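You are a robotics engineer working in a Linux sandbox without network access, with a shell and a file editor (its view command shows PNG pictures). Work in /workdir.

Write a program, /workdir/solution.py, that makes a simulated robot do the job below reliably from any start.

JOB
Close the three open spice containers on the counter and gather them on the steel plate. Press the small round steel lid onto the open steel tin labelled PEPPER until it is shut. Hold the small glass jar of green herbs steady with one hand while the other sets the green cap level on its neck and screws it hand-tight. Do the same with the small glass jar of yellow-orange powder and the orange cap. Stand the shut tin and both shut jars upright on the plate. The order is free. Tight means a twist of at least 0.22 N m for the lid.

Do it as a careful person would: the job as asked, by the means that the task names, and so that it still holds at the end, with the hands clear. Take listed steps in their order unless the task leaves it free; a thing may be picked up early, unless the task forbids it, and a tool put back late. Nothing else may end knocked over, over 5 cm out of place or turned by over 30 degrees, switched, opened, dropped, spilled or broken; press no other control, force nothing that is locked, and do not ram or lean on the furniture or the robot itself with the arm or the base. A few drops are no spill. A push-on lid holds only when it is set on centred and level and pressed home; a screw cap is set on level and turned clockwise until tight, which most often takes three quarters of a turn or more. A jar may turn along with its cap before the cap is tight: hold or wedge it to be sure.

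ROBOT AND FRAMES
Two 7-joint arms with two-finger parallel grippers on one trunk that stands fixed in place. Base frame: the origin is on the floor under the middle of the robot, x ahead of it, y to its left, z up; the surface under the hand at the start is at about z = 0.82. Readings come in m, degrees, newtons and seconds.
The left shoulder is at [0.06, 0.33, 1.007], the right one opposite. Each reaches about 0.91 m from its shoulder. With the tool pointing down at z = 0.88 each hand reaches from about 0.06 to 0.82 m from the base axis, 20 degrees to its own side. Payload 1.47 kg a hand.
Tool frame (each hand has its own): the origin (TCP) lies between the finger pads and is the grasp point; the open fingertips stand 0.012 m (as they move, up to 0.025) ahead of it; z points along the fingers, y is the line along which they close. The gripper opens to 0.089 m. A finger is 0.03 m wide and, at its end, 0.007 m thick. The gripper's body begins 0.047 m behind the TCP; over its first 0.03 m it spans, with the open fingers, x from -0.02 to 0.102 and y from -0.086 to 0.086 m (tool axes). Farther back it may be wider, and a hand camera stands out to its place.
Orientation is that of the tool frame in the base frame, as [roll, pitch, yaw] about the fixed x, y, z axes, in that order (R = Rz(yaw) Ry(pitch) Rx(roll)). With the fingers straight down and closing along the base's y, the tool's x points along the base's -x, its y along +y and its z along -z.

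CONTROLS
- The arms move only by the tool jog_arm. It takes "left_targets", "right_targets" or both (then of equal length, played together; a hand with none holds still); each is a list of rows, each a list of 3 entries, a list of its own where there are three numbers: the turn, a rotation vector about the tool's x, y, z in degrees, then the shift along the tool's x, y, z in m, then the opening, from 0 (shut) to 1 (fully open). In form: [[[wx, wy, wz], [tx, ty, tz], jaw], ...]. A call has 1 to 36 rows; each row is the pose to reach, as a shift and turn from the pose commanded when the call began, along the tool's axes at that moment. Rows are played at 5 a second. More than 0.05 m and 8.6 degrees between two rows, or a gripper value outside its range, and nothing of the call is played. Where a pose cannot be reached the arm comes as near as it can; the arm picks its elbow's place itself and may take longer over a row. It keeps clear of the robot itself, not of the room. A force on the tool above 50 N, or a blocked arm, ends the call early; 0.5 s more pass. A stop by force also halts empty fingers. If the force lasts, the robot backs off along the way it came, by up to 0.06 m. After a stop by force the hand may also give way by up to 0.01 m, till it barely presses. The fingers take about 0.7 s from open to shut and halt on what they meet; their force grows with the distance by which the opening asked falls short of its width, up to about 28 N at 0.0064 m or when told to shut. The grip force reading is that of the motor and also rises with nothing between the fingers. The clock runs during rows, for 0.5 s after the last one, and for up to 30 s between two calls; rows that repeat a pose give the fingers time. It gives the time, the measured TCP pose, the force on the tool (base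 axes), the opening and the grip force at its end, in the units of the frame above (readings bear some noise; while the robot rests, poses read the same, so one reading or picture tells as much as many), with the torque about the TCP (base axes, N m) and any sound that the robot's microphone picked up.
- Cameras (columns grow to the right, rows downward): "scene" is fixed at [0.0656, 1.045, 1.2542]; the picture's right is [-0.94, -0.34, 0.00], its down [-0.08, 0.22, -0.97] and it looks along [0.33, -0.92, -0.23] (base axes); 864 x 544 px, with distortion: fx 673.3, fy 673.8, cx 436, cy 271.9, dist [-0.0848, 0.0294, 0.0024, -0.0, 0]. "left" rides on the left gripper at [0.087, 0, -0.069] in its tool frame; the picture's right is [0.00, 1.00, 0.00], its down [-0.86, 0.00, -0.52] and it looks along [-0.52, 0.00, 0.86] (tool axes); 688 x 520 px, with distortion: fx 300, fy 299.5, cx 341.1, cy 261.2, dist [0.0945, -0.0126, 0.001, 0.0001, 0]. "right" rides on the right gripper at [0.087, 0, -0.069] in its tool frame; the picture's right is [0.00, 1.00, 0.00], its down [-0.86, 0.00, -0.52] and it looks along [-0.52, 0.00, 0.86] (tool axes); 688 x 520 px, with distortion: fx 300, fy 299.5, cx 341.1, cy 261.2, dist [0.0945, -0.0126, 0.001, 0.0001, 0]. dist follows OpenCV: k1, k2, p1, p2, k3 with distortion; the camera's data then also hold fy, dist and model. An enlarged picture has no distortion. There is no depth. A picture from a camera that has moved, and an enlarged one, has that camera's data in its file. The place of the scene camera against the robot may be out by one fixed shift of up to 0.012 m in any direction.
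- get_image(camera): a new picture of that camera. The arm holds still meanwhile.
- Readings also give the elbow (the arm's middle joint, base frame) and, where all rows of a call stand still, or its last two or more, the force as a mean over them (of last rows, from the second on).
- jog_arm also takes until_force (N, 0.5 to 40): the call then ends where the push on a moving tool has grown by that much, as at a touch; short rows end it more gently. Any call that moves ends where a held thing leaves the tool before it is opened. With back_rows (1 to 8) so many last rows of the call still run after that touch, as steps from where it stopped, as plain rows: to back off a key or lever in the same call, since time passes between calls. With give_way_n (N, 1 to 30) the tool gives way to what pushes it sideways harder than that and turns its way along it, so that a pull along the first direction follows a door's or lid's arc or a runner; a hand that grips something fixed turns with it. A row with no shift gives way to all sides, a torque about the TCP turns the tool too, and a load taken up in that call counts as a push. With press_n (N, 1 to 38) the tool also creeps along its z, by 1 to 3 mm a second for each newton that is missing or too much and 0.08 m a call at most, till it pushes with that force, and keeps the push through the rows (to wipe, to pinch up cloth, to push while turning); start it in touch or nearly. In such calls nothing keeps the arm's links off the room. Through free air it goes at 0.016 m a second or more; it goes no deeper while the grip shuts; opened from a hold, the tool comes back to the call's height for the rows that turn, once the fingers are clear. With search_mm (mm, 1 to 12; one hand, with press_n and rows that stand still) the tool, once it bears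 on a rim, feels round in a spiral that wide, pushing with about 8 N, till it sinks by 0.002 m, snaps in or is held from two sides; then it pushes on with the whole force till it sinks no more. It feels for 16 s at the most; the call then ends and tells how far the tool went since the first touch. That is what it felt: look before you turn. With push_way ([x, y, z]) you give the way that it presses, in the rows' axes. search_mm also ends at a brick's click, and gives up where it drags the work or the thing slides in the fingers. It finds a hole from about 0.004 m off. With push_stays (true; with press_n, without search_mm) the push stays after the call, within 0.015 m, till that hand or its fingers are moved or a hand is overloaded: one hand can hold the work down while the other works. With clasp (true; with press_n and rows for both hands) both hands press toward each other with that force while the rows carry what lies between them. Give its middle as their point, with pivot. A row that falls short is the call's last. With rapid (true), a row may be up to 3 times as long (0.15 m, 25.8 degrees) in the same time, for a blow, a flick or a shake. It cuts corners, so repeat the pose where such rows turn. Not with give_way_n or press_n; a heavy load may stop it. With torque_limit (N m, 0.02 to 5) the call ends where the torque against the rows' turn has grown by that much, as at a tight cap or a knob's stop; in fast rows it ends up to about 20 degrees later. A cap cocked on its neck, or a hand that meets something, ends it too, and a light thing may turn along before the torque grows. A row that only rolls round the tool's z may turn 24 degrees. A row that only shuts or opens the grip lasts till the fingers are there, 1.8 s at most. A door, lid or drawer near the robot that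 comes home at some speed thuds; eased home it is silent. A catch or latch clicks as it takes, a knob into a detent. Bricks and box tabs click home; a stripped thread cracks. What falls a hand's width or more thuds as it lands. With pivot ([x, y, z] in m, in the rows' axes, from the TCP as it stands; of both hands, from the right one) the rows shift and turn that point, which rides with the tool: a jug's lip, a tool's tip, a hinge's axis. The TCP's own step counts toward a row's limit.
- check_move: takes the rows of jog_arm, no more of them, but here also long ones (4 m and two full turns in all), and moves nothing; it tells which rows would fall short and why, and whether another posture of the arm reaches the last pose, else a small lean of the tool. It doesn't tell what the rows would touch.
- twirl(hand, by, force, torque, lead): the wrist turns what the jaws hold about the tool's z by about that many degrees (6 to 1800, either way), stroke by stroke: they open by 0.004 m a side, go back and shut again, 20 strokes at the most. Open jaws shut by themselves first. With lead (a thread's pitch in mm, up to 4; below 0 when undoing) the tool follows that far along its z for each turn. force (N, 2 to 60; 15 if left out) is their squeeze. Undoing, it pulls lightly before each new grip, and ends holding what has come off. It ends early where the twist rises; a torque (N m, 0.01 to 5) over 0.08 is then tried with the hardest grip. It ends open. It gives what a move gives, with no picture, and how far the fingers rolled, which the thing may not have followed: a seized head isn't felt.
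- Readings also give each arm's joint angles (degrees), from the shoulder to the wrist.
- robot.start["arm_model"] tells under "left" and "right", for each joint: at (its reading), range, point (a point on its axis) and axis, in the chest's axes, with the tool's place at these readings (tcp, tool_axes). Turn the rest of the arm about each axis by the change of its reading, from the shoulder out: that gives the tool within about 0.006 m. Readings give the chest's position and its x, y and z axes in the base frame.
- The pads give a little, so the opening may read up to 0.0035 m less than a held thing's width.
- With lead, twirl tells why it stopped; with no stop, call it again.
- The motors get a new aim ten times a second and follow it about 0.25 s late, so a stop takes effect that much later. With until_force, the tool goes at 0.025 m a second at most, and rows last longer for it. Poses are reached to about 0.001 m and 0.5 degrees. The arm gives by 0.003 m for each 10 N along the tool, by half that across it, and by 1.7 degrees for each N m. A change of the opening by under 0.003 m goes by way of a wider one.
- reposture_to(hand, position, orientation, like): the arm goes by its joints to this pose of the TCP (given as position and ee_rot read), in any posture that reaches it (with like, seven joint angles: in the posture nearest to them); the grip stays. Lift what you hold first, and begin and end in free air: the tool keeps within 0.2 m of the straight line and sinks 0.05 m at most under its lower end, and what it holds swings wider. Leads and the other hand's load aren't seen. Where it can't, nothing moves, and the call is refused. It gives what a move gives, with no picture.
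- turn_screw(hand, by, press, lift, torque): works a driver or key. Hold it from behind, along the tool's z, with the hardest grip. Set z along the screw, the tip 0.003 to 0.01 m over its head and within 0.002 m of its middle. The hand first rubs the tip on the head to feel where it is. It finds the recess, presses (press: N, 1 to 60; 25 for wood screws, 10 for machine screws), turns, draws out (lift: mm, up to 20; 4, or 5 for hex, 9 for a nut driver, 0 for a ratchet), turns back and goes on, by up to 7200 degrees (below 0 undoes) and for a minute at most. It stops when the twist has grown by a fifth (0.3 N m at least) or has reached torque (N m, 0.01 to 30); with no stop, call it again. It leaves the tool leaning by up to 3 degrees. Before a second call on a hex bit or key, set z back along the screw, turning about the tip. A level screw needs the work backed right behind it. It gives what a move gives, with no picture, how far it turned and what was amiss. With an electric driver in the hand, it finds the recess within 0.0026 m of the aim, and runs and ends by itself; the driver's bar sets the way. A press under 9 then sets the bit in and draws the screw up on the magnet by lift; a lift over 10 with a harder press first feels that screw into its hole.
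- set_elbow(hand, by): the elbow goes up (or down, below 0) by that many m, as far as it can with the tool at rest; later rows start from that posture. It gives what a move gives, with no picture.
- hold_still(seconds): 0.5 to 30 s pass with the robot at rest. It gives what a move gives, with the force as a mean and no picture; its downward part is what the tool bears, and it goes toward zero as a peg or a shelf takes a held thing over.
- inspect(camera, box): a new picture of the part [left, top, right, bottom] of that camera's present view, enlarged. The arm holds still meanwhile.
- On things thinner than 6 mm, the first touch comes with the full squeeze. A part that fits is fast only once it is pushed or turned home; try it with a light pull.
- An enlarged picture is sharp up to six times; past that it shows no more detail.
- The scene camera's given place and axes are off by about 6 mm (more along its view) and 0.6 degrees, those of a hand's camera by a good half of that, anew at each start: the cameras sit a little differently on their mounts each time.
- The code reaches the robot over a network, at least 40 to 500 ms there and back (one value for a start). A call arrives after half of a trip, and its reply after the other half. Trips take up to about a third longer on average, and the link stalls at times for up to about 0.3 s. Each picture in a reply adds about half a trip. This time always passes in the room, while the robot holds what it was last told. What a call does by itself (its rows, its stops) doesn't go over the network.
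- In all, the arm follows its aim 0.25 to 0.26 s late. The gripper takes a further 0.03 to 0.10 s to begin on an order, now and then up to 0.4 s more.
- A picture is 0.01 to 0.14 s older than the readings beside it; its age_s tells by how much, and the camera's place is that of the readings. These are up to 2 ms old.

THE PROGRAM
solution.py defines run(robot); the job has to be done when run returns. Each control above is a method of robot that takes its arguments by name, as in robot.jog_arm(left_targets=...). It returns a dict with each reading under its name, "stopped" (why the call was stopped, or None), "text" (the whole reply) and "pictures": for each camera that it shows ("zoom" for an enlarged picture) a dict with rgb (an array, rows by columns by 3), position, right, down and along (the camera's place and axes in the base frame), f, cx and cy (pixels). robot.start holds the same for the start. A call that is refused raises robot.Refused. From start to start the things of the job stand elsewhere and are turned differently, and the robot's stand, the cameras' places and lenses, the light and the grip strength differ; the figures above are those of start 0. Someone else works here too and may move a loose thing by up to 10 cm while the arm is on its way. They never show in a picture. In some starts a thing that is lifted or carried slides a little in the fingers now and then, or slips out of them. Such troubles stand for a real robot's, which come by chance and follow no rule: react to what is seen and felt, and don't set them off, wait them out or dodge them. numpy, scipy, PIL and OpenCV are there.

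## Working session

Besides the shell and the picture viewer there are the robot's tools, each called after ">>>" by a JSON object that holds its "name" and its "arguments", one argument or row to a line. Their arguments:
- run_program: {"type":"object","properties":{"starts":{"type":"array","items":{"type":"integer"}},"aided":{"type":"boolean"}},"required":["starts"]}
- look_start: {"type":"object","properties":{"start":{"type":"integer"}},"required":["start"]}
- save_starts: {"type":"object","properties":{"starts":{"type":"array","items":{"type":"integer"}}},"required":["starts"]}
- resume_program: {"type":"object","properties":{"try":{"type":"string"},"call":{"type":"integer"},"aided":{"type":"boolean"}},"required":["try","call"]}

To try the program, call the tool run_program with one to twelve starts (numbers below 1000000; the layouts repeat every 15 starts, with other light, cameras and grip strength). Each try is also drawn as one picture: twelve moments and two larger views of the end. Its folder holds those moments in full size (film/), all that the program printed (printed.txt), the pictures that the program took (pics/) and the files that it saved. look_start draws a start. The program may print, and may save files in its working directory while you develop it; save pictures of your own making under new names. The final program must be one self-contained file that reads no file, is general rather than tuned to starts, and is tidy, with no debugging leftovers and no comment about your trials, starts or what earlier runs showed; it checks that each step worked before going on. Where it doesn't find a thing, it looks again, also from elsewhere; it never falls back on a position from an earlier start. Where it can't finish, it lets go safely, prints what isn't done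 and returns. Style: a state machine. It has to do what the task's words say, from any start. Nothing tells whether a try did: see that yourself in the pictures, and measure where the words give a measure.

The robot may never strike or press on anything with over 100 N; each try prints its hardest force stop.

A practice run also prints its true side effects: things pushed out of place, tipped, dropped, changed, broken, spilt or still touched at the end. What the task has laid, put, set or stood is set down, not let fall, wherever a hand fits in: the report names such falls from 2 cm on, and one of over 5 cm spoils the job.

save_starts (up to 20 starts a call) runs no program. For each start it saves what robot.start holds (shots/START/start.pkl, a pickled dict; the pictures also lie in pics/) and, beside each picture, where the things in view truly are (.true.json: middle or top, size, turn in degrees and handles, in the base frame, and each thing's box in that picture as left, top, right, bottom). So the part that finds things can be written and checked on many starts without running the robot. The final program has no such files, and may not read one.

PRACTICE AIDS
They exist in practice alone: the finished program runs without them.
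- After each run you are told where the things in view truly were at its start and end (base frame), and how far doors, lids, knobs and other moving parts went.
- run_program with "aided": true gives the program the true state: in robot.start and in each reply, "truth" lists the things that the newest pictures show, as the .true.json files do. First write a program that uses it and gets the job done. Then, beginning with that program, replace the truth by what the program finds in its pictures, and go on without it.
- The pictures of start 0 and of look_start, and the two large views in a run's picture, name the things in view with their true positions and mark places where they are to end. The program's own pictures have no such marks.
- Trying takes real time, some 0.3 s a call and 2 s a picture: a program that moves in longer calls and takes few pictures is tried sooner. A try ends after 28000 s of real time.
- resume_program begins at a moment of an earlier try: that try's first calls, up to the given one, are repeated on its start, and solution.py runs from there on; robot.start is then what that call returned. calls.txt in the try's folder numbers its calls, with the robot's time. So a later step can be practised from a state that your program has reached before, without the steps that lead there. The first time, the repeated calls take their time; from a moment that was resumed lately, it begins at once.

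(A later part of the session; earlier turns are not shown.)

```bash
cd /workdir/dev; cat p2_vision.py p2b_survey.py
```

```text
# ---------------------------------------------------------------- what the things look like

@dataclass(frozen=True)
class Shape:
    """A round thing. Heights count from its foot."""
    radius: float
    height: float
    rings: tuple                                # the (radius, height) rings that make its outline
    colour: str
    grip: float = 0.0                           # height of the TCP when it is gripped from above
    seat: float = 0.0                           # of a cover: its foot's height on the container


CAP_RINGS = ((0.0195, 0.001), (0.0195, 0.016))
JAR_RINGS = ((0.0213, 0.004), (0.0217, 0.070), (0.0173, 0.098))
SHAPES = {
    "plate": Shape(0.104, 0.020, ((0.104, 0.020),), "steel"),
    "green jar": Shape(0.0215, 0.100, JAR_RINGS, "olive", grip=0.073),
    "orange jar": Shape(0.0215, 0.100, JAR_RINGS, "yellow", grip=0.073),
    "tin": Shape(0.036, 0.075, ((0.036, 0.075),), "steel", grip=0.065),
    "lid": Shape(0.0395, 0.014, ((0.0379, 0.0125),), "steel", grip=0.018, seat=0.064),
    "green cap": Shape(0.0195, 0.018, CAP_RINGS, "green", grip=0.027, seat=0.086),
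    "orange cap": Shape(0.0195, 0.018, CAP_RINGS, "orange", grip=0.027, seat=0.086),
}
LID_FACE = replace(SHAPES["lid"], rings=((0.0355, 0.014),), colour="smooth")      # tells the lid from the plate under it
COVERS = {"tin": "lid", "green jar": "green cap", "orange jar": "orange cap"}
FACETED, FACET = ("tin", "lid"), 30.0           # these have twelve flat sides, and fit together only side to side


def ramp(values, low, high):
    return np.clip((values - low) / (high - low), 0.0, 1.0)


def arc(inner, outer, z, first=0.0, last=345.0, count=24):
    """Pairs of level points on either side of a ring's edge."""
    angles = np.radians(np.linspace(first, last, count))
    rays = np.column_stack([np.cos(angles), np.sin(angles), np.zeros(count)])
    return np.stack([inner * rays + z * UP, outer * rays + z * UP], 1)


def sample(image, pixels):
    """The image's values at these (column, row) places, 0 outside of it."""
    flat = pixels.reshape(-1, 2).astype(np.float32)
    padded = np.resize(flat, (math.ceil(len(flat) / 1024), 1024, 2))
    values = cv2.remap(image, padded, None, cv2.INTER_LINEAR)
    return values.reshape(-1, *image.shape[2:])[:len(flat)].reshape(*pixels.shape[:-1], *image.shape[2:])


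class View:
    """A picture and its camera, which sits off its given place by `shift`."""

    def __init__(self, picture, shift=0.0):
        self.rgb = picture["rgb"].astype(np.float32)
        self.axes = np.column_stack([picture["right"], picture["down"], picture["along"]])
        self.origin = np.array(picture["position"]) + shift
        self.focal = np.array([picture["f"], picture.get("fy", picture["f"])])
        self.centre = np.array([picture["cx"], picture["cy"]])
        self.k1, self.k2 = picture.get("dist", (0.0, 0.0))[:2]

    def project(self, points):
        local = (points - self.origin) @ self.axes
        flat = local[..., :2] / np.maximum(local[..., 2:], 1e-3)
        spread = np.minimum((flat ** 2).sum(-1, keepdims=True), 3.0)
        return flat * (1 + self.k1 * spread + self.k2 * spread ** 2) * self.focal + self.centre

    def scale(self, point):
        """Pixels to the metre at this point."""
        return self.focal[0] / max((point - self.origin) @ self.axes[:, 2], 0.01)

    def signal(self, colour):
        """An image that is high on a thing of this colour and falls at its outline."""
        red, green, blue = np.moveaxis(self.rgb, -1, 0)
        if colour == "steel":
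            return np.log(self.rgb.mean(-1) + 20.0)
        if colour == "smooth":
            return ramp(cv2.morphologyEx(self.rgb.mean(-1), cv2.MORPH_GRADIENT, np.ones((3, 3))), 35.0, 6.0)
        tint = {"green": green - red, "olive": green - blue, "orange": red - blue, "yellow": red - blue}[colour]
        return 2.0 * tint / (self.rgb.max(-1) + 60.0)

    def plain(self):
        """An image that is 1 where the picture is bright and not yellowish, as on the lid's face, and 0 elsewhere."""
        value = self.rgb.max(-1) + 1.0
        return ramp(value, 70.0, 120.0) * ramp((self.rgb[..., 1] - self.rgb[..., 2]) / value, 0.16, 0.09)


def outline(view, shape, foot, axes, count=96):
    """Points on the outline of a thing as this view sees it, counted from its foot, and the outward normals in the picture."""
    angles = np.linspace(0, 2 * np.pi, count, endpoint=False)
    points = np.concatenate([np.column_stack([r * np.cos(angles), r * np.sin(angles), np.full(count, z)])
                             for r, z in shape.rings]) @ axes.T
    pixels = view.project(foot + points)
    hull = ConvexHull(pixels).vertices
    hull = np.append(hull, hull[0])
    along = np.append(0.0, np.cumsum(np.linalg.norm(np.diff(pixels[hull], axis=0), axis=1)))
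    even = np.linspace(0, along[-1], count, endpoint=False)
    points = np.column_stack([np.interp(even, along, points[hull, k]) for k in range(3)])
    pixels = view.project(foot + points)
    tangents = np.roll(pixels, -1, 0) - np.roll(pixels, 1, 0)
    normals = np.column_stack([tangents[:, 1], -tangents[:, 0]])
    return points, normals / np.linalg.norm(normals, axis=1, keepdims=True)


def edge_slopes(image, blur):
    smooth = cv2.GaussianBlur(image, (0, 0), blur)
    return np.dstack([cv2.Sobel(smooth, cv2.CV_32F, 1, 0), cv2.Sobel(smooth, cv2.CV_32F, 0, 1)]) * (blur * 2.5 / 8)


def find_edges(slopes, pixels, normals, span):
    """For each outline point, the place of the steepest fall within `span` pixels along its normal, and that fall."""
    steps = np.linspace(-span, span, 41)
    places = pixels[:, None] + steps[:, None] * normals[:, None]
    falls = -(sample(slopes, places) * normals[:, None]).sum(-1)
    best, rows = falls.argmax(1), np.arange(len(pixels))
    return places[rows, best], np.where((best > 0) & (best < 40), falls[rows, best], 0.0)


def fit_resting(view, shape, guess, axes=np.eye(3), on_jar=False, reach=0.02):
    """Fit a thing's outline with its foot's middle within reach of `guess`. Of a cap on a jar, the jar's side is left out.

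    Gives its foot's place, how much higher than the guess its size makes it seem, and the share of its outline that shows.
    """
    middle = np.mean([z for _, z in shape.rings]) * axes[:, 2]
    image, scale = view.signal(shape.colour), view.scale(guess + shape.height * axes[:, 2])
    downward = view.project(guess - 0.05 * UP) - view.project(guess)

    def free_outline(foot):
        points, normals = outline(view, shape, foot, axes)
        free = normals @ downward < (0.2 if on_jar else 2.0) * np.linalg.norm(downward)
        return points[free], normals[free]

    points, normals = free_outline(guess)
    shifts = np.stack(np.meshgrid(*[np.arange(-reach, reach + 0.0005, 0.001)] * 2, [0.0]), -1).reshape(-1, 3)
    coarse = edge_slopes(image, max(1.0, 0.0007 * scale))
    falls = -(sample(coarse, view.project(guess + shifts[:, None] + points)) * normals).sum(-1)
    foot = guess + shifts[np.clip(falls, 0.0, 0.4).mean(1).argmax()]
    fine = edge_slopes(image, max(0.8, 0.0002 * scale))
    for span in (0.003, 0.002, 0.0012):
        points, normals = free_outline(foot)
        edges, falls = find_edges(fine, view.project(foot + points), normals, max(span * scale, 2.0))
        weights = np.clip(falls / 0.3, 0.0, 1.0)

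        def misfit(place):
            return ((view.project(place + points) - edges) * normals).sum(1) / scale

        foot = least_squares(lambda place: np.append(weights * misfit(place), 0.02 * (place[2] - guess[2])),
                             foot, loss="cauchy", f_scale=0.0003, x_scale=0.001).x
    shown = (falls > 0.15) & (np.abs(misfit(foot)) < max(0.0008, 1.0 / scale))
    sight, rise = foot + middle - view.origin, foot[2] - guess[2]
    return (foot - sight * rise / sight[2])[:2], rise, shown.mean()


def groove_depth(view, shape, foot):
    """How much darker a cover's upper face is just inside its rim than to either side; an upturned one shows such a groove."""
    radius, height = shape.rings[-1]
    rays = np.linspace(*arc(0.6 * radius, 0.98 * radius, height, last=350.0, count=36).swapaxes(0, 1), 30, axis=1)
    values = sample(cv2.GaussianBlur(view.signal("steel"), (0, 0), 1.0), view.project(foot + rays))
    inside, outside = np.maximum.accumulate(values, 1), np.maximum.accumulate(values[:, ::-1], 1)[:, ::-1]
    return np.median((np.minimum(inside, outside) - values).max(1))


def fit_cover(view, shape, guess):
    """Fit a loose cover. Gives what fit_resting gives, the azimuth of its axis if it lies on its side, and whether it is upturned."""
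    def on_side(azimuth):
        axes = tool_axes(azimuth, 0.0)
        half = axes[:, 2] * shape.height / 2
        drum = replace(shape, rings=((shape.radius, -0.0005), (shape.radius, shape.height + 0.0005)))
        xy, rise, shown = fit_resting(view, drum, guess + shape.radius * UP - half, axes)
        return xy + half[:2], rise, shown, azimuth, False

    xy, rise, shown = fit_resting(view, shape, guess)
    fits = [(xy, rise, shown, None, groove_depth(view, shape, at(xy, guess[2])) > 0.17)]
    if shown < 0.6 and shape.colour != "steel":
        fits += map(on_side, range(0, 180, 10))
    return max(fits, key=lambda fit: fit[2])

# ---------------------------------------------------------------- finding things in wide views

def flanks(inner, outer, heights):
    return np.concatenate([arc(inner, outer, z, 90.0, 270.0, 2) for z in heights])


def probes(name, slack):
    """Groups of (mask, point pairs); on the thing the mask is high at each first point and low at the second.

    The points count from its foot: away from the camera, across, and up.
    """
    shape = SHAPES[name]
    radius, z = shape.rings[0]
    if name == "tin":
        return [("ridge", arc(radius - 0.0006, radius + slack + 0.003, z)),
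                ("ridge", arc(radius - 0.0006, radius - slack - 0.004, z))]
    if shape.colour == "steel":
        face = [("plain", arc(0.015, radius + slack + 0.004, z))] if name == "lid" else []
        return [("steel", arc(radius - slack, radius + slack, z)), *face]
    if name.endswith("cap"):
        return [(shape.colour, np.concatenate([arc(0.014, 0.023 + slack, 0.016, -90.0, 90.0, 7),
                                               arc(0.012, 0.023 + slack, 0.002, 90.0, 270.0, 7)]))]
    wide = 0.024 + slack
    return [(shape.colour, np.concatenate([flanks(0.011, wide, (0.054, 0.061, 0.068)), flanks(0.003, wide, (0.058, 0.066))])),
            (shape.colour + " or label", np.concatenate([flanks(0.012, wide, (0.022, 0.036)),
                                                         arc(0.012, wide, 0.008, 90.0, 270.0, 7)]))]


class WideView(View):
    """A hand camera's whole picture, with masks for the colours of the things."""

    HUES = {"green": (98.0, 155.0, 0.22), "olive": (56.0, 92.0, 0.22), "orange": (14.0, 46.0, 0.34), "yellow": (31.0, 56.0, 0.50)}

    def __init__(self, picture, shift=0.0):
        super().__init__(picture, shift)
        hue, saturation, value = np.moveaxis(cv2.cvtColor(self.rgb / 255.0, cv2.COLOR_RGB2HSV), -1, 0)
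        label = ramp(value, 0.5, 0.7) * ramp(saturation, 0.35, 0.25)
        self.masks = {"steel": np.log(self.rgb.min(-1) + 20.0) / 0.7, "plain": self.plain()}
        self.masks["ridge"] = 2.0 * self.masks["steel"]
        for colour, (first, last, least) in self.HUES.items():
            self.masks[colour] = (ramp(hue, first - 4, first + 4) * ramp(hue, last + 4, last - 4)
                                  * ramp(saturation, least - 0.08, least + 0.08) * ramp(value, 0.15, 0.3))
            self.masks[colour + " or label"] = np.maximum(self.masks[colour], label)
        self.masks = {key: mask.astype(np.float32) for key, mask in self.masks.items()}
        self.clear = np.ones(hue.shape, np.float32)
        rows, columns = hue.shape
        for side in (-1, 1):
            finger = np.array([(108, 50), (180, 50), (345, 200), (345, 260), (108, 260)]) * (side, 1) + self.centre
            cv2.fillPoly(self.clear, [finger.astype(np.int32)], 0.0)
        cv2.rectangle(self.clear, (0, 0), (columns - 1, rows - 1), 0.0, 4)

    def likeness(self, name, feet, slack):
        """How much the picture looks like this thing standing at each of these places, and how much of it would show."""
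        away = (feet - self.origin) * (1.0, 1.0, 0.0) + (1e-6, 0.0, 0.0)
        away /= np.linalg.norm(away, axis=1, keepdims=True)
        frames = np.stack([away, np.cross(UP, away), np.broadcast_to(UP, away.shape)], 1)
        scores, shown = [], []
        for key, pairs in probes(name, slack):
            pixels = self.project(feet[:, None] + pairs.reshape(-1, 3) @ frames).reshape(len(feet), -1, 2, 2)
            mask, seen = self.masks[key], sample(self.clear, pixels[:, :, 0])
            peaks = cv2.dilate(mask, np.ones((3, 3) if slack > 0.003 else (2, 2), np.uint8)) if key == "ridge" else mask
            contrast = np.clip(sample(peaks, pixels[:, :, 0]) - sample(mask, pixels[:, :, 1]), -0.5, 1.0)
            scores.append(np.maximum((contrast * seen).sum(1) / (seen.sum(1) + 0.5), 0.0))
            shown.append(seen.mean(1))
        return np.prod(scores, 0) ** (1.0 / len(scores)), np.mean(shown, 0) ** 2


def candidates(views, name, floor=COUNTER):
    """The likeliest places of a thing within the robot's reach, as (score, xy), best first."""
    grid = np.stack(np.meshgrid(np.arange(0.24, 0.82, 0.005), np.arange(-0.64, 0.56, 0.005), [floor]), -1).reshape(-1, 3)
    nearby = np.stack(np.meshgrid(*[np.linspace(-0.0075, 0.0075, 11)] * 2, [0.0]), -1).reshape(-1, 3)

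    def pooled(results):
        scores, shown = np.array(results).transpose(1, 0, 2)
        return (scores * shown).sum(0) / (shown.sum(0) + 0.15)

    rough = pooled([view.likeness(name, grid, 0.005) for view in views])
    found = []
    for _ in range(8):
        peak = grid[rough.argmax()]
        rough[np.linalg.norm(grid - peak, axis=1) < 0.025] = -1.0
        results = [view.likeness(name, peak + nearby, 0.0025) for view in views]
        bests = [(score * shown).argmax() for score, shown in results]
        weights = np.array([score[k] * shown[k] for k, (score, shown) in zip(bests, results)]) + 1e-6
        score = pooled([(score[[k]], shown[[k]]) for k, (score, shown) in zip(bests, results)])[0]
        found.append((score, (peak + weights @ nearby[bests] / weights.sum())[:2]))
    return sorted(found, key=lambda candidate: -candidate[0])
```

```bash
cd /workdir/dev; cat p3_plan.py
```

```text
# ---------------------------------------------------------------- the things and the room between them

PLATE_FLOOR, PLATE_FLOOR_RADIUS = COUNTER + 0.004, 0.086
SLOTS = ((0.036, 0.0), (0.049, -130.0), (0.049, 130.0))     # on the plate, for the tin, the first jar and the second
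LEANING = 68.0                                  # dip of a hand that leans out to reach farther
TIPPING_DIPS = (120.0, 30.0)                    # a cover is tipped over by pitching the hand from the one to the other
HOP = (0.006, 0.016)                            # over the bare counter, things are carried between these heights
CLEARANCE, LOW_THINGS = 0.014, 0.04             # how high they pass over another thing, and a lift that clears the low ones
HOLD_HEIGHT, HOLD_DIP, HOLD_RUN = COUNTER + 0.059, 6.0, 0.08
LEAST_GAP, EASY_GAP = 0.006, 0.02


class Thing:
    """What is known about one of the things of the job."""

    def __init__(self, name):
        self.name, self.shape = name, SHAPES[name]
        self.xy, self.floor = None, COUNTER
        self.lost = False
        self.misses = []                        # places where a close look did not show it
        self.cover = None                       # of a container: the lid or cap that is fitted to it
        self.shut = False
        self.setbacks = 0
        self.strayed = False                    # whether it last left the fingers other than planned
        self.upturned = False                   # of a cover
        self.lying = None                       # of a cap on its side: the azimuth of its axis
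        self.turned = 0.0                       # of a cap: how far it has been screwed on

    @property
    def radius(self):
        return max(self.shape.radius, self.cover.shape.radius if self.cover else 0.0)

    @property
    def face(self):
        """What shows of it from above: that part's name and the height of its foot."""
        return (self.cover.name, self.floor + self.cover.shape.seat) if self.cover else (self.name, self.floor)

    @property
    def top(self):
        name, foot = self.face
        return foot + (SHAPES[name].height if self.lying is None else 2 * self.radius)

    @property
    def perched(self):
        """Whether it lies loose on top of a container."""
        return self.floor > PLATE_FLOOR

    @property
    def opening(self):
        """How wide the fingers go round it."""
        return min(2 * self.radius + 0.018, FULL_OPENING)

    def fills(self, width):
        """Whether fingers this far apart are round its widest part."""
        return 2 * self.radius * math.cos(math.radians(FACET / 2)) - 0.0013 < width < 2 * self.radius + 0.004

    def doubt(self, xy):
        """What counts against its being at this place: the way from where it was, and close looks that missed it there."""
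        way = 0.0 if self.xy is None else distance(xy, self.xy)
        return 0.4 * way + 2.0 * way ** 2 + 0.12 * sum(distance(xy, miss) < 0.02 for miss in self.misses)

    def lose_cover(self):
        """Its cover has turned out not to be fitted; it lies on top or has fallen off."""
        self.cover.xy, self.cover.floor, self.cover.strayed = self.xy, self.face[1] + 0.005, True
        self.cover = None


@dataclass(frozen=True)
class Carry:
    """How a thing gets to another place: the hand, its dip, and its azimuth at either end."""
    side: str
    dip: float
    first: float
    last: float


def block(*spans):
    """Points that fill a box."""
    lines = [np.linspace(first, last, math.ceil(abs(last - first) / 0.013) + 1) for first, last in spans]
    return np.stack(np.meshgrid(*lines), -1).reshape(-1, 3)


def hand_points(opening):
    """Points, in tool axes, on the body, camera, fingers and finger links of a hand."""
    half = opening / 2
    finger = np.concatenate([block((-0.016, 0.016), (half, half + 0.015), (-0.025, tip_length(opening))),
                             block((-0.016, 0.016), (half, half + 0.046), (-0.05, -0.025))])
    return np.concatenate([block((-0.028, 0.028), (-0.052, 0.052), (-0.045, -0.045)),
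                           block((-0.038, 0.038), (-0.052, 0.052), (-0.075, -0.075)),
                           block((0.03, 0.112), (-0.016, 0.016), (-0.058, -0.058)),
                           block((-0.062, -0.03), (-0.018, 0.018), (-0.078, -0.078)),
                           finger, finger * (1.0, -1.0, 1.0)])


def holder_points():
    """Points, in tool axes, that the level hand and its wrist pass on their way to a jar."""
    return np.concatenate([hand_points(FULL_OPENING),
                           block((-0.016, -0.016), (-0.09, 0.09), (-0.32 - HOLD_RUN, -0.025)),
                           block((0.0, 0.0), (0.09, 0.16), (-0.32 - HOLD_RUN, -0.18)),
                           block((-0.06, -0.06), (-0.025, 0.025), (-0.14 - HOLD_RUN, -0.075))])


def look_position(thing, xy, azimuth, dip):
    """Where the hand is when its camera looks at a thing from close by."""
    offset = {"plate": (0.0, 0.0, 0.25), "tin": (0.057, 0.0, 0.08)}.get(thing.face[0], (0.057, 0.0, 0.135))
    return at(xy, thing.top) - tool_axes(azimuth, dip) @ offset


def hold_position(xy, azimuth, back=0.0):
    return at(xy, HOLD_HEIGHT) - (0.006 + back) * tool_axes(azimuth, HOLD_DIP)[:, 2]


def stroke(xy, hold_azimuth):
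    """The azimuths between which the right hand turns a cap, clear of the left hand's camera and of its own stop."""
    middle = radial("right", xy) + wrap(hold_azimuth - radial("right", xy))
    return middle + 50.0, max(middle - 40.0, radial("right", xy) - 145.0)


def nearest_flats(flats, azimuth):
    """Of the azimuths at which the fingers meet flat sides, given by one of them, the nearest to `azimuth`."""
    return flats + FACET * np.round((azimuth - flats) / FACET)


class Layout:
    """The things on the counter, and where the hands find room among them."""

    def __init__(self):
        self.things = {name: Thing(name) for name in SHAPES}
        self.area = None                        # two corners of the part of the counter that the things were found on
        self.slot_turn = 90.0

    def __getitem__(self, name):
        return self.things[name]

    @property
    def apart(self):
        """The things that are not fitted to another."""
        covers = [thing.cover for thing in self.things.values()]
        return [thing for thing in self.things.values() if thing not in covers]

    def others(self, *ignored):
        return [thing for thing in self.apart if thing.xy is not None and thing not in ignored]

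    def cover_for(self, container):
        return self[COVERS[container.name]]

    def floor_at(self, xy):
        return PLATE_FLOOR if distance(xy, self["plate"].xy) < self["plate"].radius else COUNTER

    def on_plate(self, thing):
        return (thing.floor == PLATE_FLOOR and not thing.lost
                and distance(thing.xy, self["plate"].xy) + thing.shape.radius < PLATE_FLOOR_RADIUS)

    def gathered(self, container):
        return container.shut and self.on_plate(container) and not container.strayed

    def place(self, thing, xy, floor):
        """Note where a thing is. What stands on the plate goes along if that has been moved."""
        if thing.name == "plate" and thing.xy is not None and distance(xy, thing.xy) > 0.012:
            for other in self.others(thing):
                if other.floor == PLATE_FLOOR:
                    other.xy = other.xy + xy - thing.xy
        thing.xy, thing.floor = xy, floor

    def sightings(self, thing, views, found):
        """Where a thing may be, going by wide views and by the things found so far, as (score, xy, floor)."""
        name, foot = thing.face
        may_be_on_plate = thing.strayed or thing.floor == PLATE_FLOOR
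        options = []
        for score, xy in candidates(views, name, COUNTER + foot - thing.floor):
            beneath = [other.name for other in found if distance(xy, other.xy) < thing.radius + other.radius - 0.005]
            if not beneath or (beneath == ["plate"] and may_be_on_plate):
                options.append((score, xy, self.floor_at(xy) if beneath else COUNTER))
        for container in found:
            if thing.strayed and COVERS.get(container.name) == name:
                top = container.floor + thing.shape.seat + 0.005
                trust = 0.6 if name == "orange cap" else 1.0            # the powder in the open jar looks much like its cap
                options += [(trust * score, xy, top) for score, xy in candidates(views, name, top)
                            if distance(xy, container.xy) < container.radius]
        return options

    def measure(self, thing, view):
        """Update a thing's place from a close view; tells whether it shows there. On the plate less of an outline shows."""
        name, foot = thing.face
        on_plate, lying, upturned = thing.floor == PLATE_FLOOR, None, False
        if thing.name in COVERS.values():
            xy, rise, shown, lying, upturned = fit_cover(view, thing.shape, at(thing.xy, foot))
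        else:
            shape = LID_FACE if on_plate and name == "lid" else SHAPES[name]
            xy, rise, shown = fit_resting(view, shape, at(thing.xy, foot), on_jar=name.endswith("cap"),
                                          reach=0.06 if on_plate and thing.strayed else 0.02)
        if name == "lid":
            shown *= np.median(sample(view.plain(), view.project(at(xy, thing.top) + arc(0.01, 0.02, 0.0))))
        if shown < (0.35 if on_plate else 0.45) or not -0.035 < rise < 0.02:
            return False
        self.place(thing, xy, thing.floor)
        thing.lying, thing.upturned, thing.misses = lying, upturned, []
        return True

    def outside(self, xy):
        return np.maximum(self.area[0] - xy, xy - self.area[1]).max(-1)

    def gaps(self, points, *ignored):
        """How far each of these points is beside each thing, and above it; of the plate, only the rim counts."""
        others = self.others(*ignored)
        out = np.linalg.norm(points[:, None, :2] - [thing.xy for thing in others], axis=-1)
        hollow = [PLATE_FLOOR_RADIUS if thing.name == "plate" else -1.0 for thing in others]
        return np.maximum(out - [thing.radius for thing in others], hollow - out), points[:, 2:] - [thing.top for thing in others]

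    def gap(self, points, *ignored):
        return np.maximum(*self.gaps(points, *ignored)).min()

    def grip(self, side, thing, foot=None, dip=DOWN):
        """The (merit, azimuth) of the best grip from above on a thing with its foot at this place, or None."""
        foot = at(thing.xy, thing.floor) if foot is None else foot
        position, points = foot + thing.shape.grip * UP, hand_points(thing.opening)
        beneath = [other for other in self.others() if other.top <= foot[2] + 0.01 and distance(other.xy, foot) < other.radius]
        swings = (-FACET / 2, 0.0, FACET / 2) if thing.name in FACETED and not thing.cover else (0.0,)
        rolls = range(-140, 141, 10) if thing.lying is None else [wrap(thing.lying + way - radial(side, foot)) for way in (0, 180)]
        options = []
        for roll in rolls:
            azimuth = radial(side, foot) + roll
            if all(reaches(side, place, azimuth, dip) for place in (at(foot, TRAVEL_HEIGHT), look_position(thing, foot, azimuth, dip))):
                placed = position + np.concatenate([points @ tool_axes(azimuth + swing, dip).T for swing in swings])
                gap, overhang = self.gap(placed, thing, *beneath), max(self.outside(placed[:, :2]).max(), 0.0)
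                if gap >= (0.0 if thing.strayed else LEAST_GAP):
                    options.append((min(gap, EASY_GAP) - 0.00004 * abs(roll) - 0.05 * overhang, azimuth))
        return max(options, default=None)

    def carry(self, thing, goal):
        """The best way to take a thing to where its foot is at `goal`, or None."""
        options = []
        for side in SHOULDER:
            for dip, cost in ((DOWN, 0.0), (LEANING, 0.01)) if thing.name in COVERS else ((DOWN, 0.0),):
                pick = self.grip(side, thing, dip=dip)
                place = pick and self.grip(side, thing, goal, dip)
                if place:
                    options.append((min(pick[0], place[0]) - cost, Carry(side, dip, pick[1], place[1])))
        return max(options, key=lambda option: option[0], default=(0.0, None))[1]

    def way(self, thing, carry, goal):
        """The short legs on which a thing is carried over a place, round the tall things in between.

        Each is given by the x, y and azimuth at its end, and by how high the thing is lifted on it: 0 over the bare counter.
        """
        first, last = np.append(thing.xy, carry.first), np.append(goal[:2], carry.last)
        hand, foot = hand_points(2 * thing.radius), arc(0.0, thing.radius, -thing.shape.grip)[:, 1]
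        crossed = [other for other in self.others()
                   if other.name == "plate" or min(distance(other.xy, first), distance(other.xy, last)) < other.radius]

        def points(pose, lift):
            return at(pose, COUNTER + thing.shape.grip + lift) + np.concatenate([hand @ tool_axes(pose[2], carry.dip).T, foot])

        def room(pose):
            in_reach = reaches(carry.side, at(pose, COUNTER + thing.shape.grip + LOW_THINGS), pose[2], carry.dip)
            return self.gap(points(pose, LOW_THINGS), *crossed) if in_reach else -1.0

        def margin(pose):
            return min(EASY_GAP, at_ends + 0.2 * min(distance(pose, first), distance(pose, last)))

        def lift(pose):
            beside, above = self.gaps(points(pose, 0.0), thing)
            needed = np.max(CLEARANCE - above, where=beside < margin(pose), initial=0.0)
            return needed if needed > HOP[0] else 0.0

        def stretches(xy):
            corners = (first, np.append(xy, carry.last), last)
            return [np.linspace(a, b, math.ceil(max(distance(a, b) / 0.012, abs(b[2] - a[2]) / 15.0)) + 1)
                    for a, b in zip(corners, corners[1:])]

        at_ends = max(min(room(first), room(last)) - 0.004, 0.0)
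        corners = sorted([last[:2], first[:2], *self.grid(0.04)], key=lambda xy: distance(first, xy) + 1.001 * distance(xy, last))
        corner = next((xy for xy in corners if all(room(pose) >= margin(pose) for pose in np.concatenate(stretches(xy)))), last[:2])
        legs = []
        for poses in stretches(corner):
            lifts = list(map(lift, poses))
            steps = zip(poses[1:], map(max, lifts, lifts[1:]))
            for _, leg in groupby(steps, key=lambda step: (step[1] > 0.0, distance(step[0], poses[0]) // 0.048)):
                ends, needs = zip(*leg)
                legs.append((ends[-1], max(needs)))
        return legs

    def hold(self, jar):
        """The azimuth from which the left hand best holds a jar for the right hand, or None."""
        points, options = holder_points(), []
        for roll in range(-60, -29, 5):
            azimuth = radial("left", jar.xy) + roll
            first, last = stroke(jar.xy, azimuth)
            wrist = distance(hold_position(jar.xy, azimuth, 0.24), SHOULDER["left"])
            if 0.30 < wrist < 0.62 and first - last >= 45.0 and reaches("right", look_position(jar, jar.xy, first, DOWN), first):
                placed = hold_position(jar.xy, azimuth) + points @ tool_axes(azimuth, HOLD_DIP).T
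                gap = self.gap(placed, jar, self.cover_for(jar))
                if gap >= LEAST_GAP:
                    options.append((min(gap, EASY_GAP) - 0.0002 * abs(roll + 45), azimuth))
        return max(options, default=(0.0, None))[1]

    def closing_side(self, container):
        """How many of a container and its cover are out of reach for the hand best placed to close it, and that hand."""
        def cover_fault(side):
            return not (container.cover or self.grip(side, self.cover_for(container)))

        if container.name != "tin":
            return (self.hold(container) is None) + cover_fault("right"), "right"
        return min(((not self.grip(side, container)) + cover_fault(side), side) for side in SHOULDER)

    def slot(self, container):
        """Where a container's foot goes on the plate: its own place there, or the nearest one with room."""
        plate, tin = self["plate"], self["tin"]
        jars = sorted((self["green jar"], self["orange jar"]), key=lambda jar: (not self.gathered(jar), jar is not container))
        slots = dict(zip((tin, *jars), SLOTS))

        def own_place(thing, turn):
            radius, angle = slots[thing]
            return at(plate.xy + radius * heading(turn + angle), PLATE_FLOOR)

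        def served(thing, foot):
            return (all(distance(foot, other.xy) > thing.radius + other.radius + 0.01 for other in self.others(thing, plate))
                    and any(self.grip(side, thing, foot, dip) for side in SHOULDER for dip in (DOWN, LEANING)))

        if not any(map(self.gathered, slots)):
            self.slot_turn = next((turn for turn in (90.0, 60.0, 120.0, 30.0, 150.0, 0.0, 180.0)
                                   if all(served(thing, own_place(thing, turn)) for thing in slots)), 90.0)
        places = [own_place(container, self.slot_turn + turn) for turn in sorted(range(-170, 181, 10), key=abs)]
        return next((foot for foot in places if served(container, foot)), places[0])

    def hindrances(self, container):
        """How much keeps the next step with a container from being done where the things now stand; 0 if nothing does."""
        return int(not self.carry(container, self.slot(container))) if container.shut else self.closing_side(container)[0]

    def grid(self, spacing):
        return np.stack(np.meshgrid(*[np.arange(least, most, spacing) for least, most in zip(*self.area)]), -1).reshape(-1, 2)

    def is_free(self, thing, xy, margin):
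        return all(distance(xy, other.xy) > thing.radius + other.radius + margin for other in self.others(thing))

    def free_places(self, thing):
        """Places on the counter with room for a thing, the nearest first."""
        places = [xy for xy in self.grid(0.02) if self.outside(xy) < 0.01 - thing.radius and self.is_free(thing, xy, 0.03)]
        return sorted(places, key=lambda xy: distance(xy, thing.xy))

    def helpful_move(self, container):
        """The shortest move, as a thing and its new place, after which less hinders the work on a container; or two Nones."""
        def helps(thing, xy):
            home, (thing.xy, thing.floor) = (thing.xy, thing.floor), (xy, COUNTER)
            left = self.hindrances(container)
            thing.xy, thing.floor = home
            return left < present

        present = self.hindrances(container)
        movable = [thing for thing in self.others(self["plate"])
                   if not thing.lost and (thing in (container, self.cover_for(container)) or helps(thing, None))]
        moves = [(thing, xy) for thing in movable for xy in self.free_places(thing)]
        for thing, xy in sorted(moves, key=lambda move: (self.gathered(move[0]), distance(move[0].xy, move[1]))):
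            if self.carry(thing, at(xy, COUNTER)) and all(helps(thing, xy + 0.01 * heading(angle)) for angle in (0, 90, 180, 270)):
                return thing, xy
        return None, None

    def tipping_place(self, cover):
        """A hand and a place where it has room to tip a cover over, or two Nones. The hand points away from its shoulder."""
        points = np.concatenate([hand_points(cover.opening), block((-0.05, -0.05), (-0.05, 0.05), (-0.25, -0.1))])
        sides = [side for side in SHOULDER if self.grip(side, cover)]
        for xy in self.free_places(cover):
            for side in sides:
                azimuth = radial(side, xy)
                placed = at(xy, COUNTER + 0.025) + np.concatenate([points @ tool_axes(azimuth, dip).T for dip in (*TIPPING_DIPS, DOWN)])
                if (0.42 < distance(xy, SHOULDER[side]) < 0.56 and self.outside(xy + 0.13 * heading(azimuth)) < 0.05
                        and self.gap(placed, cover) > 0.012):
                    return side, xy
        return None, None
```

```bash
cd /workdir/dev; sed -n 1,310p p4_job.py
```

```text
# ---------------------------------------------------------------- the job

VANTAGES = ((0.46, 0.19, 1.20, 0.0), (0.46, 0.38, 1.18, -10.0), (0.54, 0.13, 1.12, -15.0), (0.36, 0.15, 1.22, 20.0))
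PARKING = (0.36, 0.50, 1.15, 15.0)              # x, y, z and azimuth of the left hand; the right one mirrors them
SURVEY_DIP = 65.0
CAMERA = np.array([0.087, 0.0, -0.069])
CAMERA_AXES = np.array([[0.0, 1.0, 0.0], [-0.8564, 0.0, -0.5163], [-0.5163, 0.0, 0.8564]]).T
LEAST_LIKENESS = 0.36
HOOK_DIP = 82.0
THREAD_PITCH = 0.004
TIGHT, TIGHT_ENOUGH = 0.33, 0.25                # twist aimed for, and the least that will do where the grip slips first
MOST_SETBACKS, MOST_TROUBLES = 12, 24           # with one container, and in all


class State(Enum):
    SURVEY = auto()
    CALIBRATE = auto()
    CHOOSE = auto()
    MAKE_ROOM = auto()
    TAKE_OFF = auto()
    TURN_OVER = auto()
    GAUGE = auto()
    SIGHT = auto()
    FETCH = auto()
    SET_LID = auto()
    PRESS = auto()
    HOLD = auto()
    SET_CAP = auto()
    SCREW = auto()
    GATHER = auto()
    REVIEW = auto()
    RECOVER = auto()
    DONE = auto()


class Job:
    """The state machine. Each state is the method of its name, which gives the next state or raises Trouble."""

    def __init__(self, robot):
        self.link = Link(robot)
        self.arms = {side: Arm(self.link, side) for side in SHOULDER}
        self.layout = Layout()
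        self.containers = [self.layout[name] for name in COVERS]
        self.first_views = [WideView(robot.start["pictures"][side]) for side in SHOULDER]
        self.container = self.cover = None      # the ones being worked on
        self.worker = None                      # the arm that fits them together
        self.work_azimuth = None                # of that hand when it sets the cover on
        self.hold_azimuth = None                # of the left hand when it holds a jar
        self.troubles = 0

    def run(self):
        state = State.SURVEY
        while state is not State.DONE:
            try:
                state = getattr(self, state.name.lower())()
            except Trouble as trouble:
                print(f"{state.name}: {trouble}")
                self.troubles += 1
                if self.container:
                    self.container.setbacks += 1
                state = State.RECOVER if self.troubles <= MOST_TROUBLES + 2 else State.DONE
        self.report()

    def report(self):
        for container in self.containers:
            if not container.shut:
                print(f"Not done: the {container.name} is not shut.")
            if not self.layout.on_plate(container):
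                print(f"Not done: the {container.name} is not on the plate.")

    # ------------------------------------------------------------ states

    def survey(self):
        """Find every thing in wide views, from more places if one doesn't show."""
        views, self.first_views = self.first_views, []
        for vantage in VANTAGES:
            for arm in self.arms.values():
                self.stand_by(arm, vantage, SURVEY_DIP)
            views += [self.wide_view(arm) for arm in self.arms.values()]
            if self.identify(views):
                break
        for thing in self.layout.apart:
            if thing.xy is None:
                raise Trouble(f"cannot see the {thing.name}")
        if self.layout.area is None:
            places = [thing.xy for thing in self.layout.apart]
            self.layout.area = np.min(places, 0), np.max(places, 0)
        return State.CALIBRATE

    def calibrate(self):
        """Learn how each hand's camera sits, from two looks at one thing with the hand turned in between."""
        for side, arm in self.arms.items():
            if arm.mount is not None:
                continue
            thing = min(map(self.layout.cover_for, self.containers), key=lambda cover: distance(cover.xy, SHOULDER[side]))
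            self.make_way(arm)
            shots = []
            for roll in (60.0, -60.0):
                self.locate(arm, thing, radial(side, thing.xy) + roll)
                shots.append((self.close_picture(arm, thing), arm.axes, thing.xy))
            mount = np.zeros(3)
            for _ in range(2):
                (first, first_rise, _), (second, second_rise, _) = (
                    fit_resting(View(picture, axes @ mount), thing.shape, at(xy, thing.floor)) for picture, axes, xy in shots)
                mount[:2] += np.linalg.solve((shots[0][1] - shots[1][1])[:2, :2], second - first)
                mount[2] += (first_rise + second_rise) / 2
            if np.abs(mount[:2]).max() > 0.011:
                raise Trouble(f"the {thing.name} moved between two looks")
            arm.mount = mount
        return State.CHOOSE

    def choose(self):
        """Pick the next step. A container that gives trouble waits till the others have had their turn."""
        pending = [container for container in self.containers
                   if not self.layout.gathered(container) and container.setbacks < MOST_SETBACKS]
        if not pending:
            self.container = None
            return State.REVIEW
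        self.container = container = min(pending, key=lambda thing: (thing.setbacks // 4, thing is not self.container))
        self.cover = cover = self.layout.cover_for(container)
        for thing in (container, cover):
            if thing.lost:
                raise Trouble(f"cannot see the {thing.name}")
        if not container.cover and cover.perched:
            return State.TAKE_OFF
        if self.layout.hindrances(container):
            return State.MAKE_ROOM
        if container.shut:
            return State.GATHER
        if cover.upturned or cover.lying is not None:
            return State.TURN_OVER
        self.worker = self.arms[self.layout.closing_side(container)[1]]
        self.make_way(self.worker)
        if container.name == "tin":
            return State.PRESS if container.cover else State.GAUGE
        return State.SIGHT

    def make_room(self):
        """Move the container, its cover or a thing in the way, so that the work on the container becomes possible."""
        thing, place = self.layout.helpful_move(self.container)
        if thing is None:
            raise Trouble(f"there is no room to work on the {self.container.name}")
        self.shift(thing, at(place, COUNTER))
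        self.container.setbacks += 1
        return State.CHOOSE

    def take_off(self):
        """Put a cover that lies loose on top of its container back on the counter."""
        for place in self.layout.free_places(self.cover):
            if self.layout.carry(self.cover, at(place, COUNTER)):
                self.shift(self.cover, at(place, COUNTER))
                return State.SURVEY
        raise Trouble(f"neither hand can take the {self.cover.name} off")

    def turn_over(self):
        """Right a cover that lies on its side or upside down, by quarter turns at a place with room for them."""
        cover, (side, place) = self.cover, self.layout.tipping_place(self.cover)
        if side is None:
            raise Trouble(f"there is no room to turn the {cover.name} over")
        arm = self.arms[side]
        self.make_way(arm)
        self.approach(arm, cover)
        self.pick(arm, cover)
        self.transport(arm, place, radial(side, place))
        self.set_down(arm, at(place, COUNTER))
        if cover.upturned:
            self.quarter_turn(arm, cover, flat=True)
        self.quarter_turn(arm, cover, flat=False)
        cover.upturned, cover.lying = False, None
        arm.fly(at(place, TRAVEL_HEIGHT), arm.azimuth)
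        return State.SURVEY

    def gauge(self):
        """Measure the tin from close by, and feel how its flat sides stand."""
        tin, arm = self.container, self.worker
        self.approach(arm, tin)
        self.reach_down(arm, at(tin.xy, tin.floor + tin.shape.grip))
        self.work_azimuth = self.feel_flats(arm, tin)
        return State.FETCH

    def sight(self):
        """Measure the jar from close by, and settle from which side it will be held."""
        jar, arm = self.container, self.worker
        arm.set_opening(jar.opening)
        self.locate(arm, jar, stroke(jar.xy, self.layout.hold(jar))[0])
        self.hold_azimuth = self.layout.hold(jar)
        if self.hold_azimuth is None:
            return State.CHOOSE
        self.work_azimuth = stroke(jar.xy, self.hold_azimuth)[0]
        if not jar.cover:
            return State.FETCH
        self.reach_down(arm, at(jar.xy, jar.face[1] + jar.cover.shape.grip + 0.003), self.work_azimuth)
        return State.HOLD

    def fetch(self):
        """Pick up the container's lid or cap, if it lies the right way up, and take it over the container."""
        container, cover, arm = self.container, self.cover, self.worker
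        self.approach(arm, cover)
        if cover.upturned or cover.lying is not None:
            return State.CHOOSE
        self.pick(arm, cover)
        self.transport(arm, container.xy, self.work_azimuth)
        return State.SET_LID if container.name == "tin" else State.HOLD

    def set_lid(self):
        """Set the lid on the tin, flat side to flat side. It is a close fit: its back edge is hooked over the rim and
        drawn snug, and then it is levelled; where it jams, it is twisted a little for the next try."""
        tin, arm, flats = self.container, self.worker, self.work_azimuth

        def position(middle, back_edge, azimuth, dip):
            return at(middle, back_edge + tin.radius * math.cos(math.radians(dip))) - tool_axes(azimuth, dip) @ arm.load_foot

        middle, draw = tin.xy - 0.008 * heading(flats), 0.012
        hooked = position(middle, tin.top, flats, HOOK_DIP)
        arm.go(hooked + 0.012 * UP, dip=HOOK_DIP, step=0.02, rest=1)
        if not arm.lower(hooked[2] - 0.02, force=2.0, step=0.002):
            raise Trouble("the lid did not meet the tin")
        back_edge = tin.top + arm.aim[2] - hooked[2] + 0.0025
        for azimuth in flats + np.array([0.0, 0.0, 2.5, -2.5, 5.0, -5.0]):
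            middle = middle + draw * heading(azimuth)
            arm.move(position(middle, back_edge, azimuth, HOOK_DIP), azimuth, HOOK_DIP, step=0.002, turn=3.0)
            level = position(middle + 0.002 * heading(azimuth), back_edge, azimuth, DOWN)
            arm.move(level, dip=DOWN, turn=1.0, until_force=3.0)
            on = arm.dip > DOWN - 1.5 and arm.lower(level[2] - 0.014, force=3.0, step=0.002) and arm.aim[2] < level[2] - 0.0035
            self.check_load(arm)
            middle, draw = arm.load_place[:2], 0.002
            if on:
                tin.cover, tin.xy, arm.load = self.cover, middle, None
                arm.set_opening(FULL_OPENING)
                return State.PRESS
        raise Trouble("the lid does not go onto the tin")

    def press(self):
        """Press the lid home with the fingertips."""
        tin, arm = self.container, self.worker
        self.approach(arm, tin)
        arm.set_opening(0.027)
        home = tin.top + tip_length(0.027)
        arm.go(at(tin.xy, arm.aim[2]))
        arm.go(at(tin.xy, home + 0.015))
        if not arm.lower(home - 0.004, step=0.002):
            raise Trouble("the fingertips did not meet the lid")
        for force in (20.0, 30.0):
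            if not self.link.heard("snap"):
                arm.move(press_n=force, rest=6)
        tin.shut = self.link.heard("snap") or arm.position[2] < home + 0.003
        if not tin.shut:
            tin.lose_cover()
            raise Trouble("the lid did not go home")
        arm.rise()
        return State.CHOOSE

    def hold(self):
        """Take hold of the jar from the side with the left hand, while the right one waits just over it."""
        jar, holder, azimuth = self.container, self.arms["left"], self.hold_azimuth
        holder.set_opening(FULL_OPENING)
        holder.repose(hold_position(jar.xy, azimuth, HOLD_RUN + 0.03) + 0.12 * UP, azimuth, HOLD_DIP, level_posture(jar.xy))
        self.check_place(holder, jar, 0.025)
        holder.go(hold_position(jar.xy, azimuth, HOLD_RUN), step=0.02, until_force=6.0)
        holder.go(hold_position(jar.xy, azimuth), step=0.02, until_force=4.0)
        if not jar.fills(holder.set_opening(0.0)):
            raise Trouble(f"the left hand has no hold of the {jar.name}")
        return State.SCREW if jar.cover else State.SET_CAP

    def set_cap(self):
        """Set the cap level on the held jar's neck, feeling for the fit if it lands on the rim."""
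        jar, cap, arm = self.container, self.cover, self.worker
        self.check_load(arm)
        seated = at(jar.xy, jar.floor + cap.shape.seat + 0.003) - arm.aim_axes @ arm.load_foot
        arm.go(seated + 0.024 * UP, rest=1)
        on = arm.lower(seated[2] - 0.012, force=2.5, step=0.002)
        if on and arm.position[2] > seated[2] + 0.003:
            rim = arm.position[2]
            on = "sank" in (arm.move(press_n=8.0, search_mm=5.0, rest=3)["stopped"] or "") or arm.position[2] < rim - 0.007
        self.check_load(arm)
        if not on:
            raise Trouble(f"the {cap.name} did not go onto the {jar.name}")
        jar.cover, cap.turned, arm.load = cap, 0.0, None
        return State.SCREW

    def screw(self):
        """Turn the cap clockwise, stroke by stroke, until both wrists feel it tight."""
        jar, cap, arm = self.container, self.cover, self.worker
        first, last = stroke(jar.xy, self.hold_azimuth)
        lowest = jar.face[1] + cap.shape.grip
        position, twists, tight = at(jar.xy, lowest + 0.0025), [0.0], False
        while not tight:
            arm.set_opening(jar.opening)
            arm.go(position, first, rest=1)
            azimuth, idle, fresh = first, self.twist(), cap.turned == 0.0
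            if not cap.fills(arm.set_opening(0.0)) or cap.turned > 600.0:
                jar.lose_cover()
                raise Trouble(f"the {cap.name} is not on its thread")
            while not tight and azimuth > (last - 10.0 if twists[-1] > 0.1 else last):
                step = 4.0 if twists[-1] > 0.08 else min(12.0, max(azimuth - last, 4.0))
                azimuth, cap.turned = azimuth - step, cap.turned + step
                position[2] = max(position[2] - THREAD_PITCH * step / 360.0, lowest)
                arm.move(position, azimuth, turn=12.0, rest=2)
                twists.append(self.twist() - idle)
                tight = min(twists[-2:]) > TIGHT or (len(twists) > 6 and min(np.median(twists[-6:]), *twists[-2:]) > TIGHT_ENOUGH)
            if tight and fresh:
                arm.move(azimuth=first + 4.0)
                jar.cover, arm.load = None, cap
                raise Trouble(f"the {cap.name} binds at once, as if it sat askew")
        jar.shut = True
        arm.set_opening(jar.opening)
        self.withdraw()
        return State.CHOOSE
```

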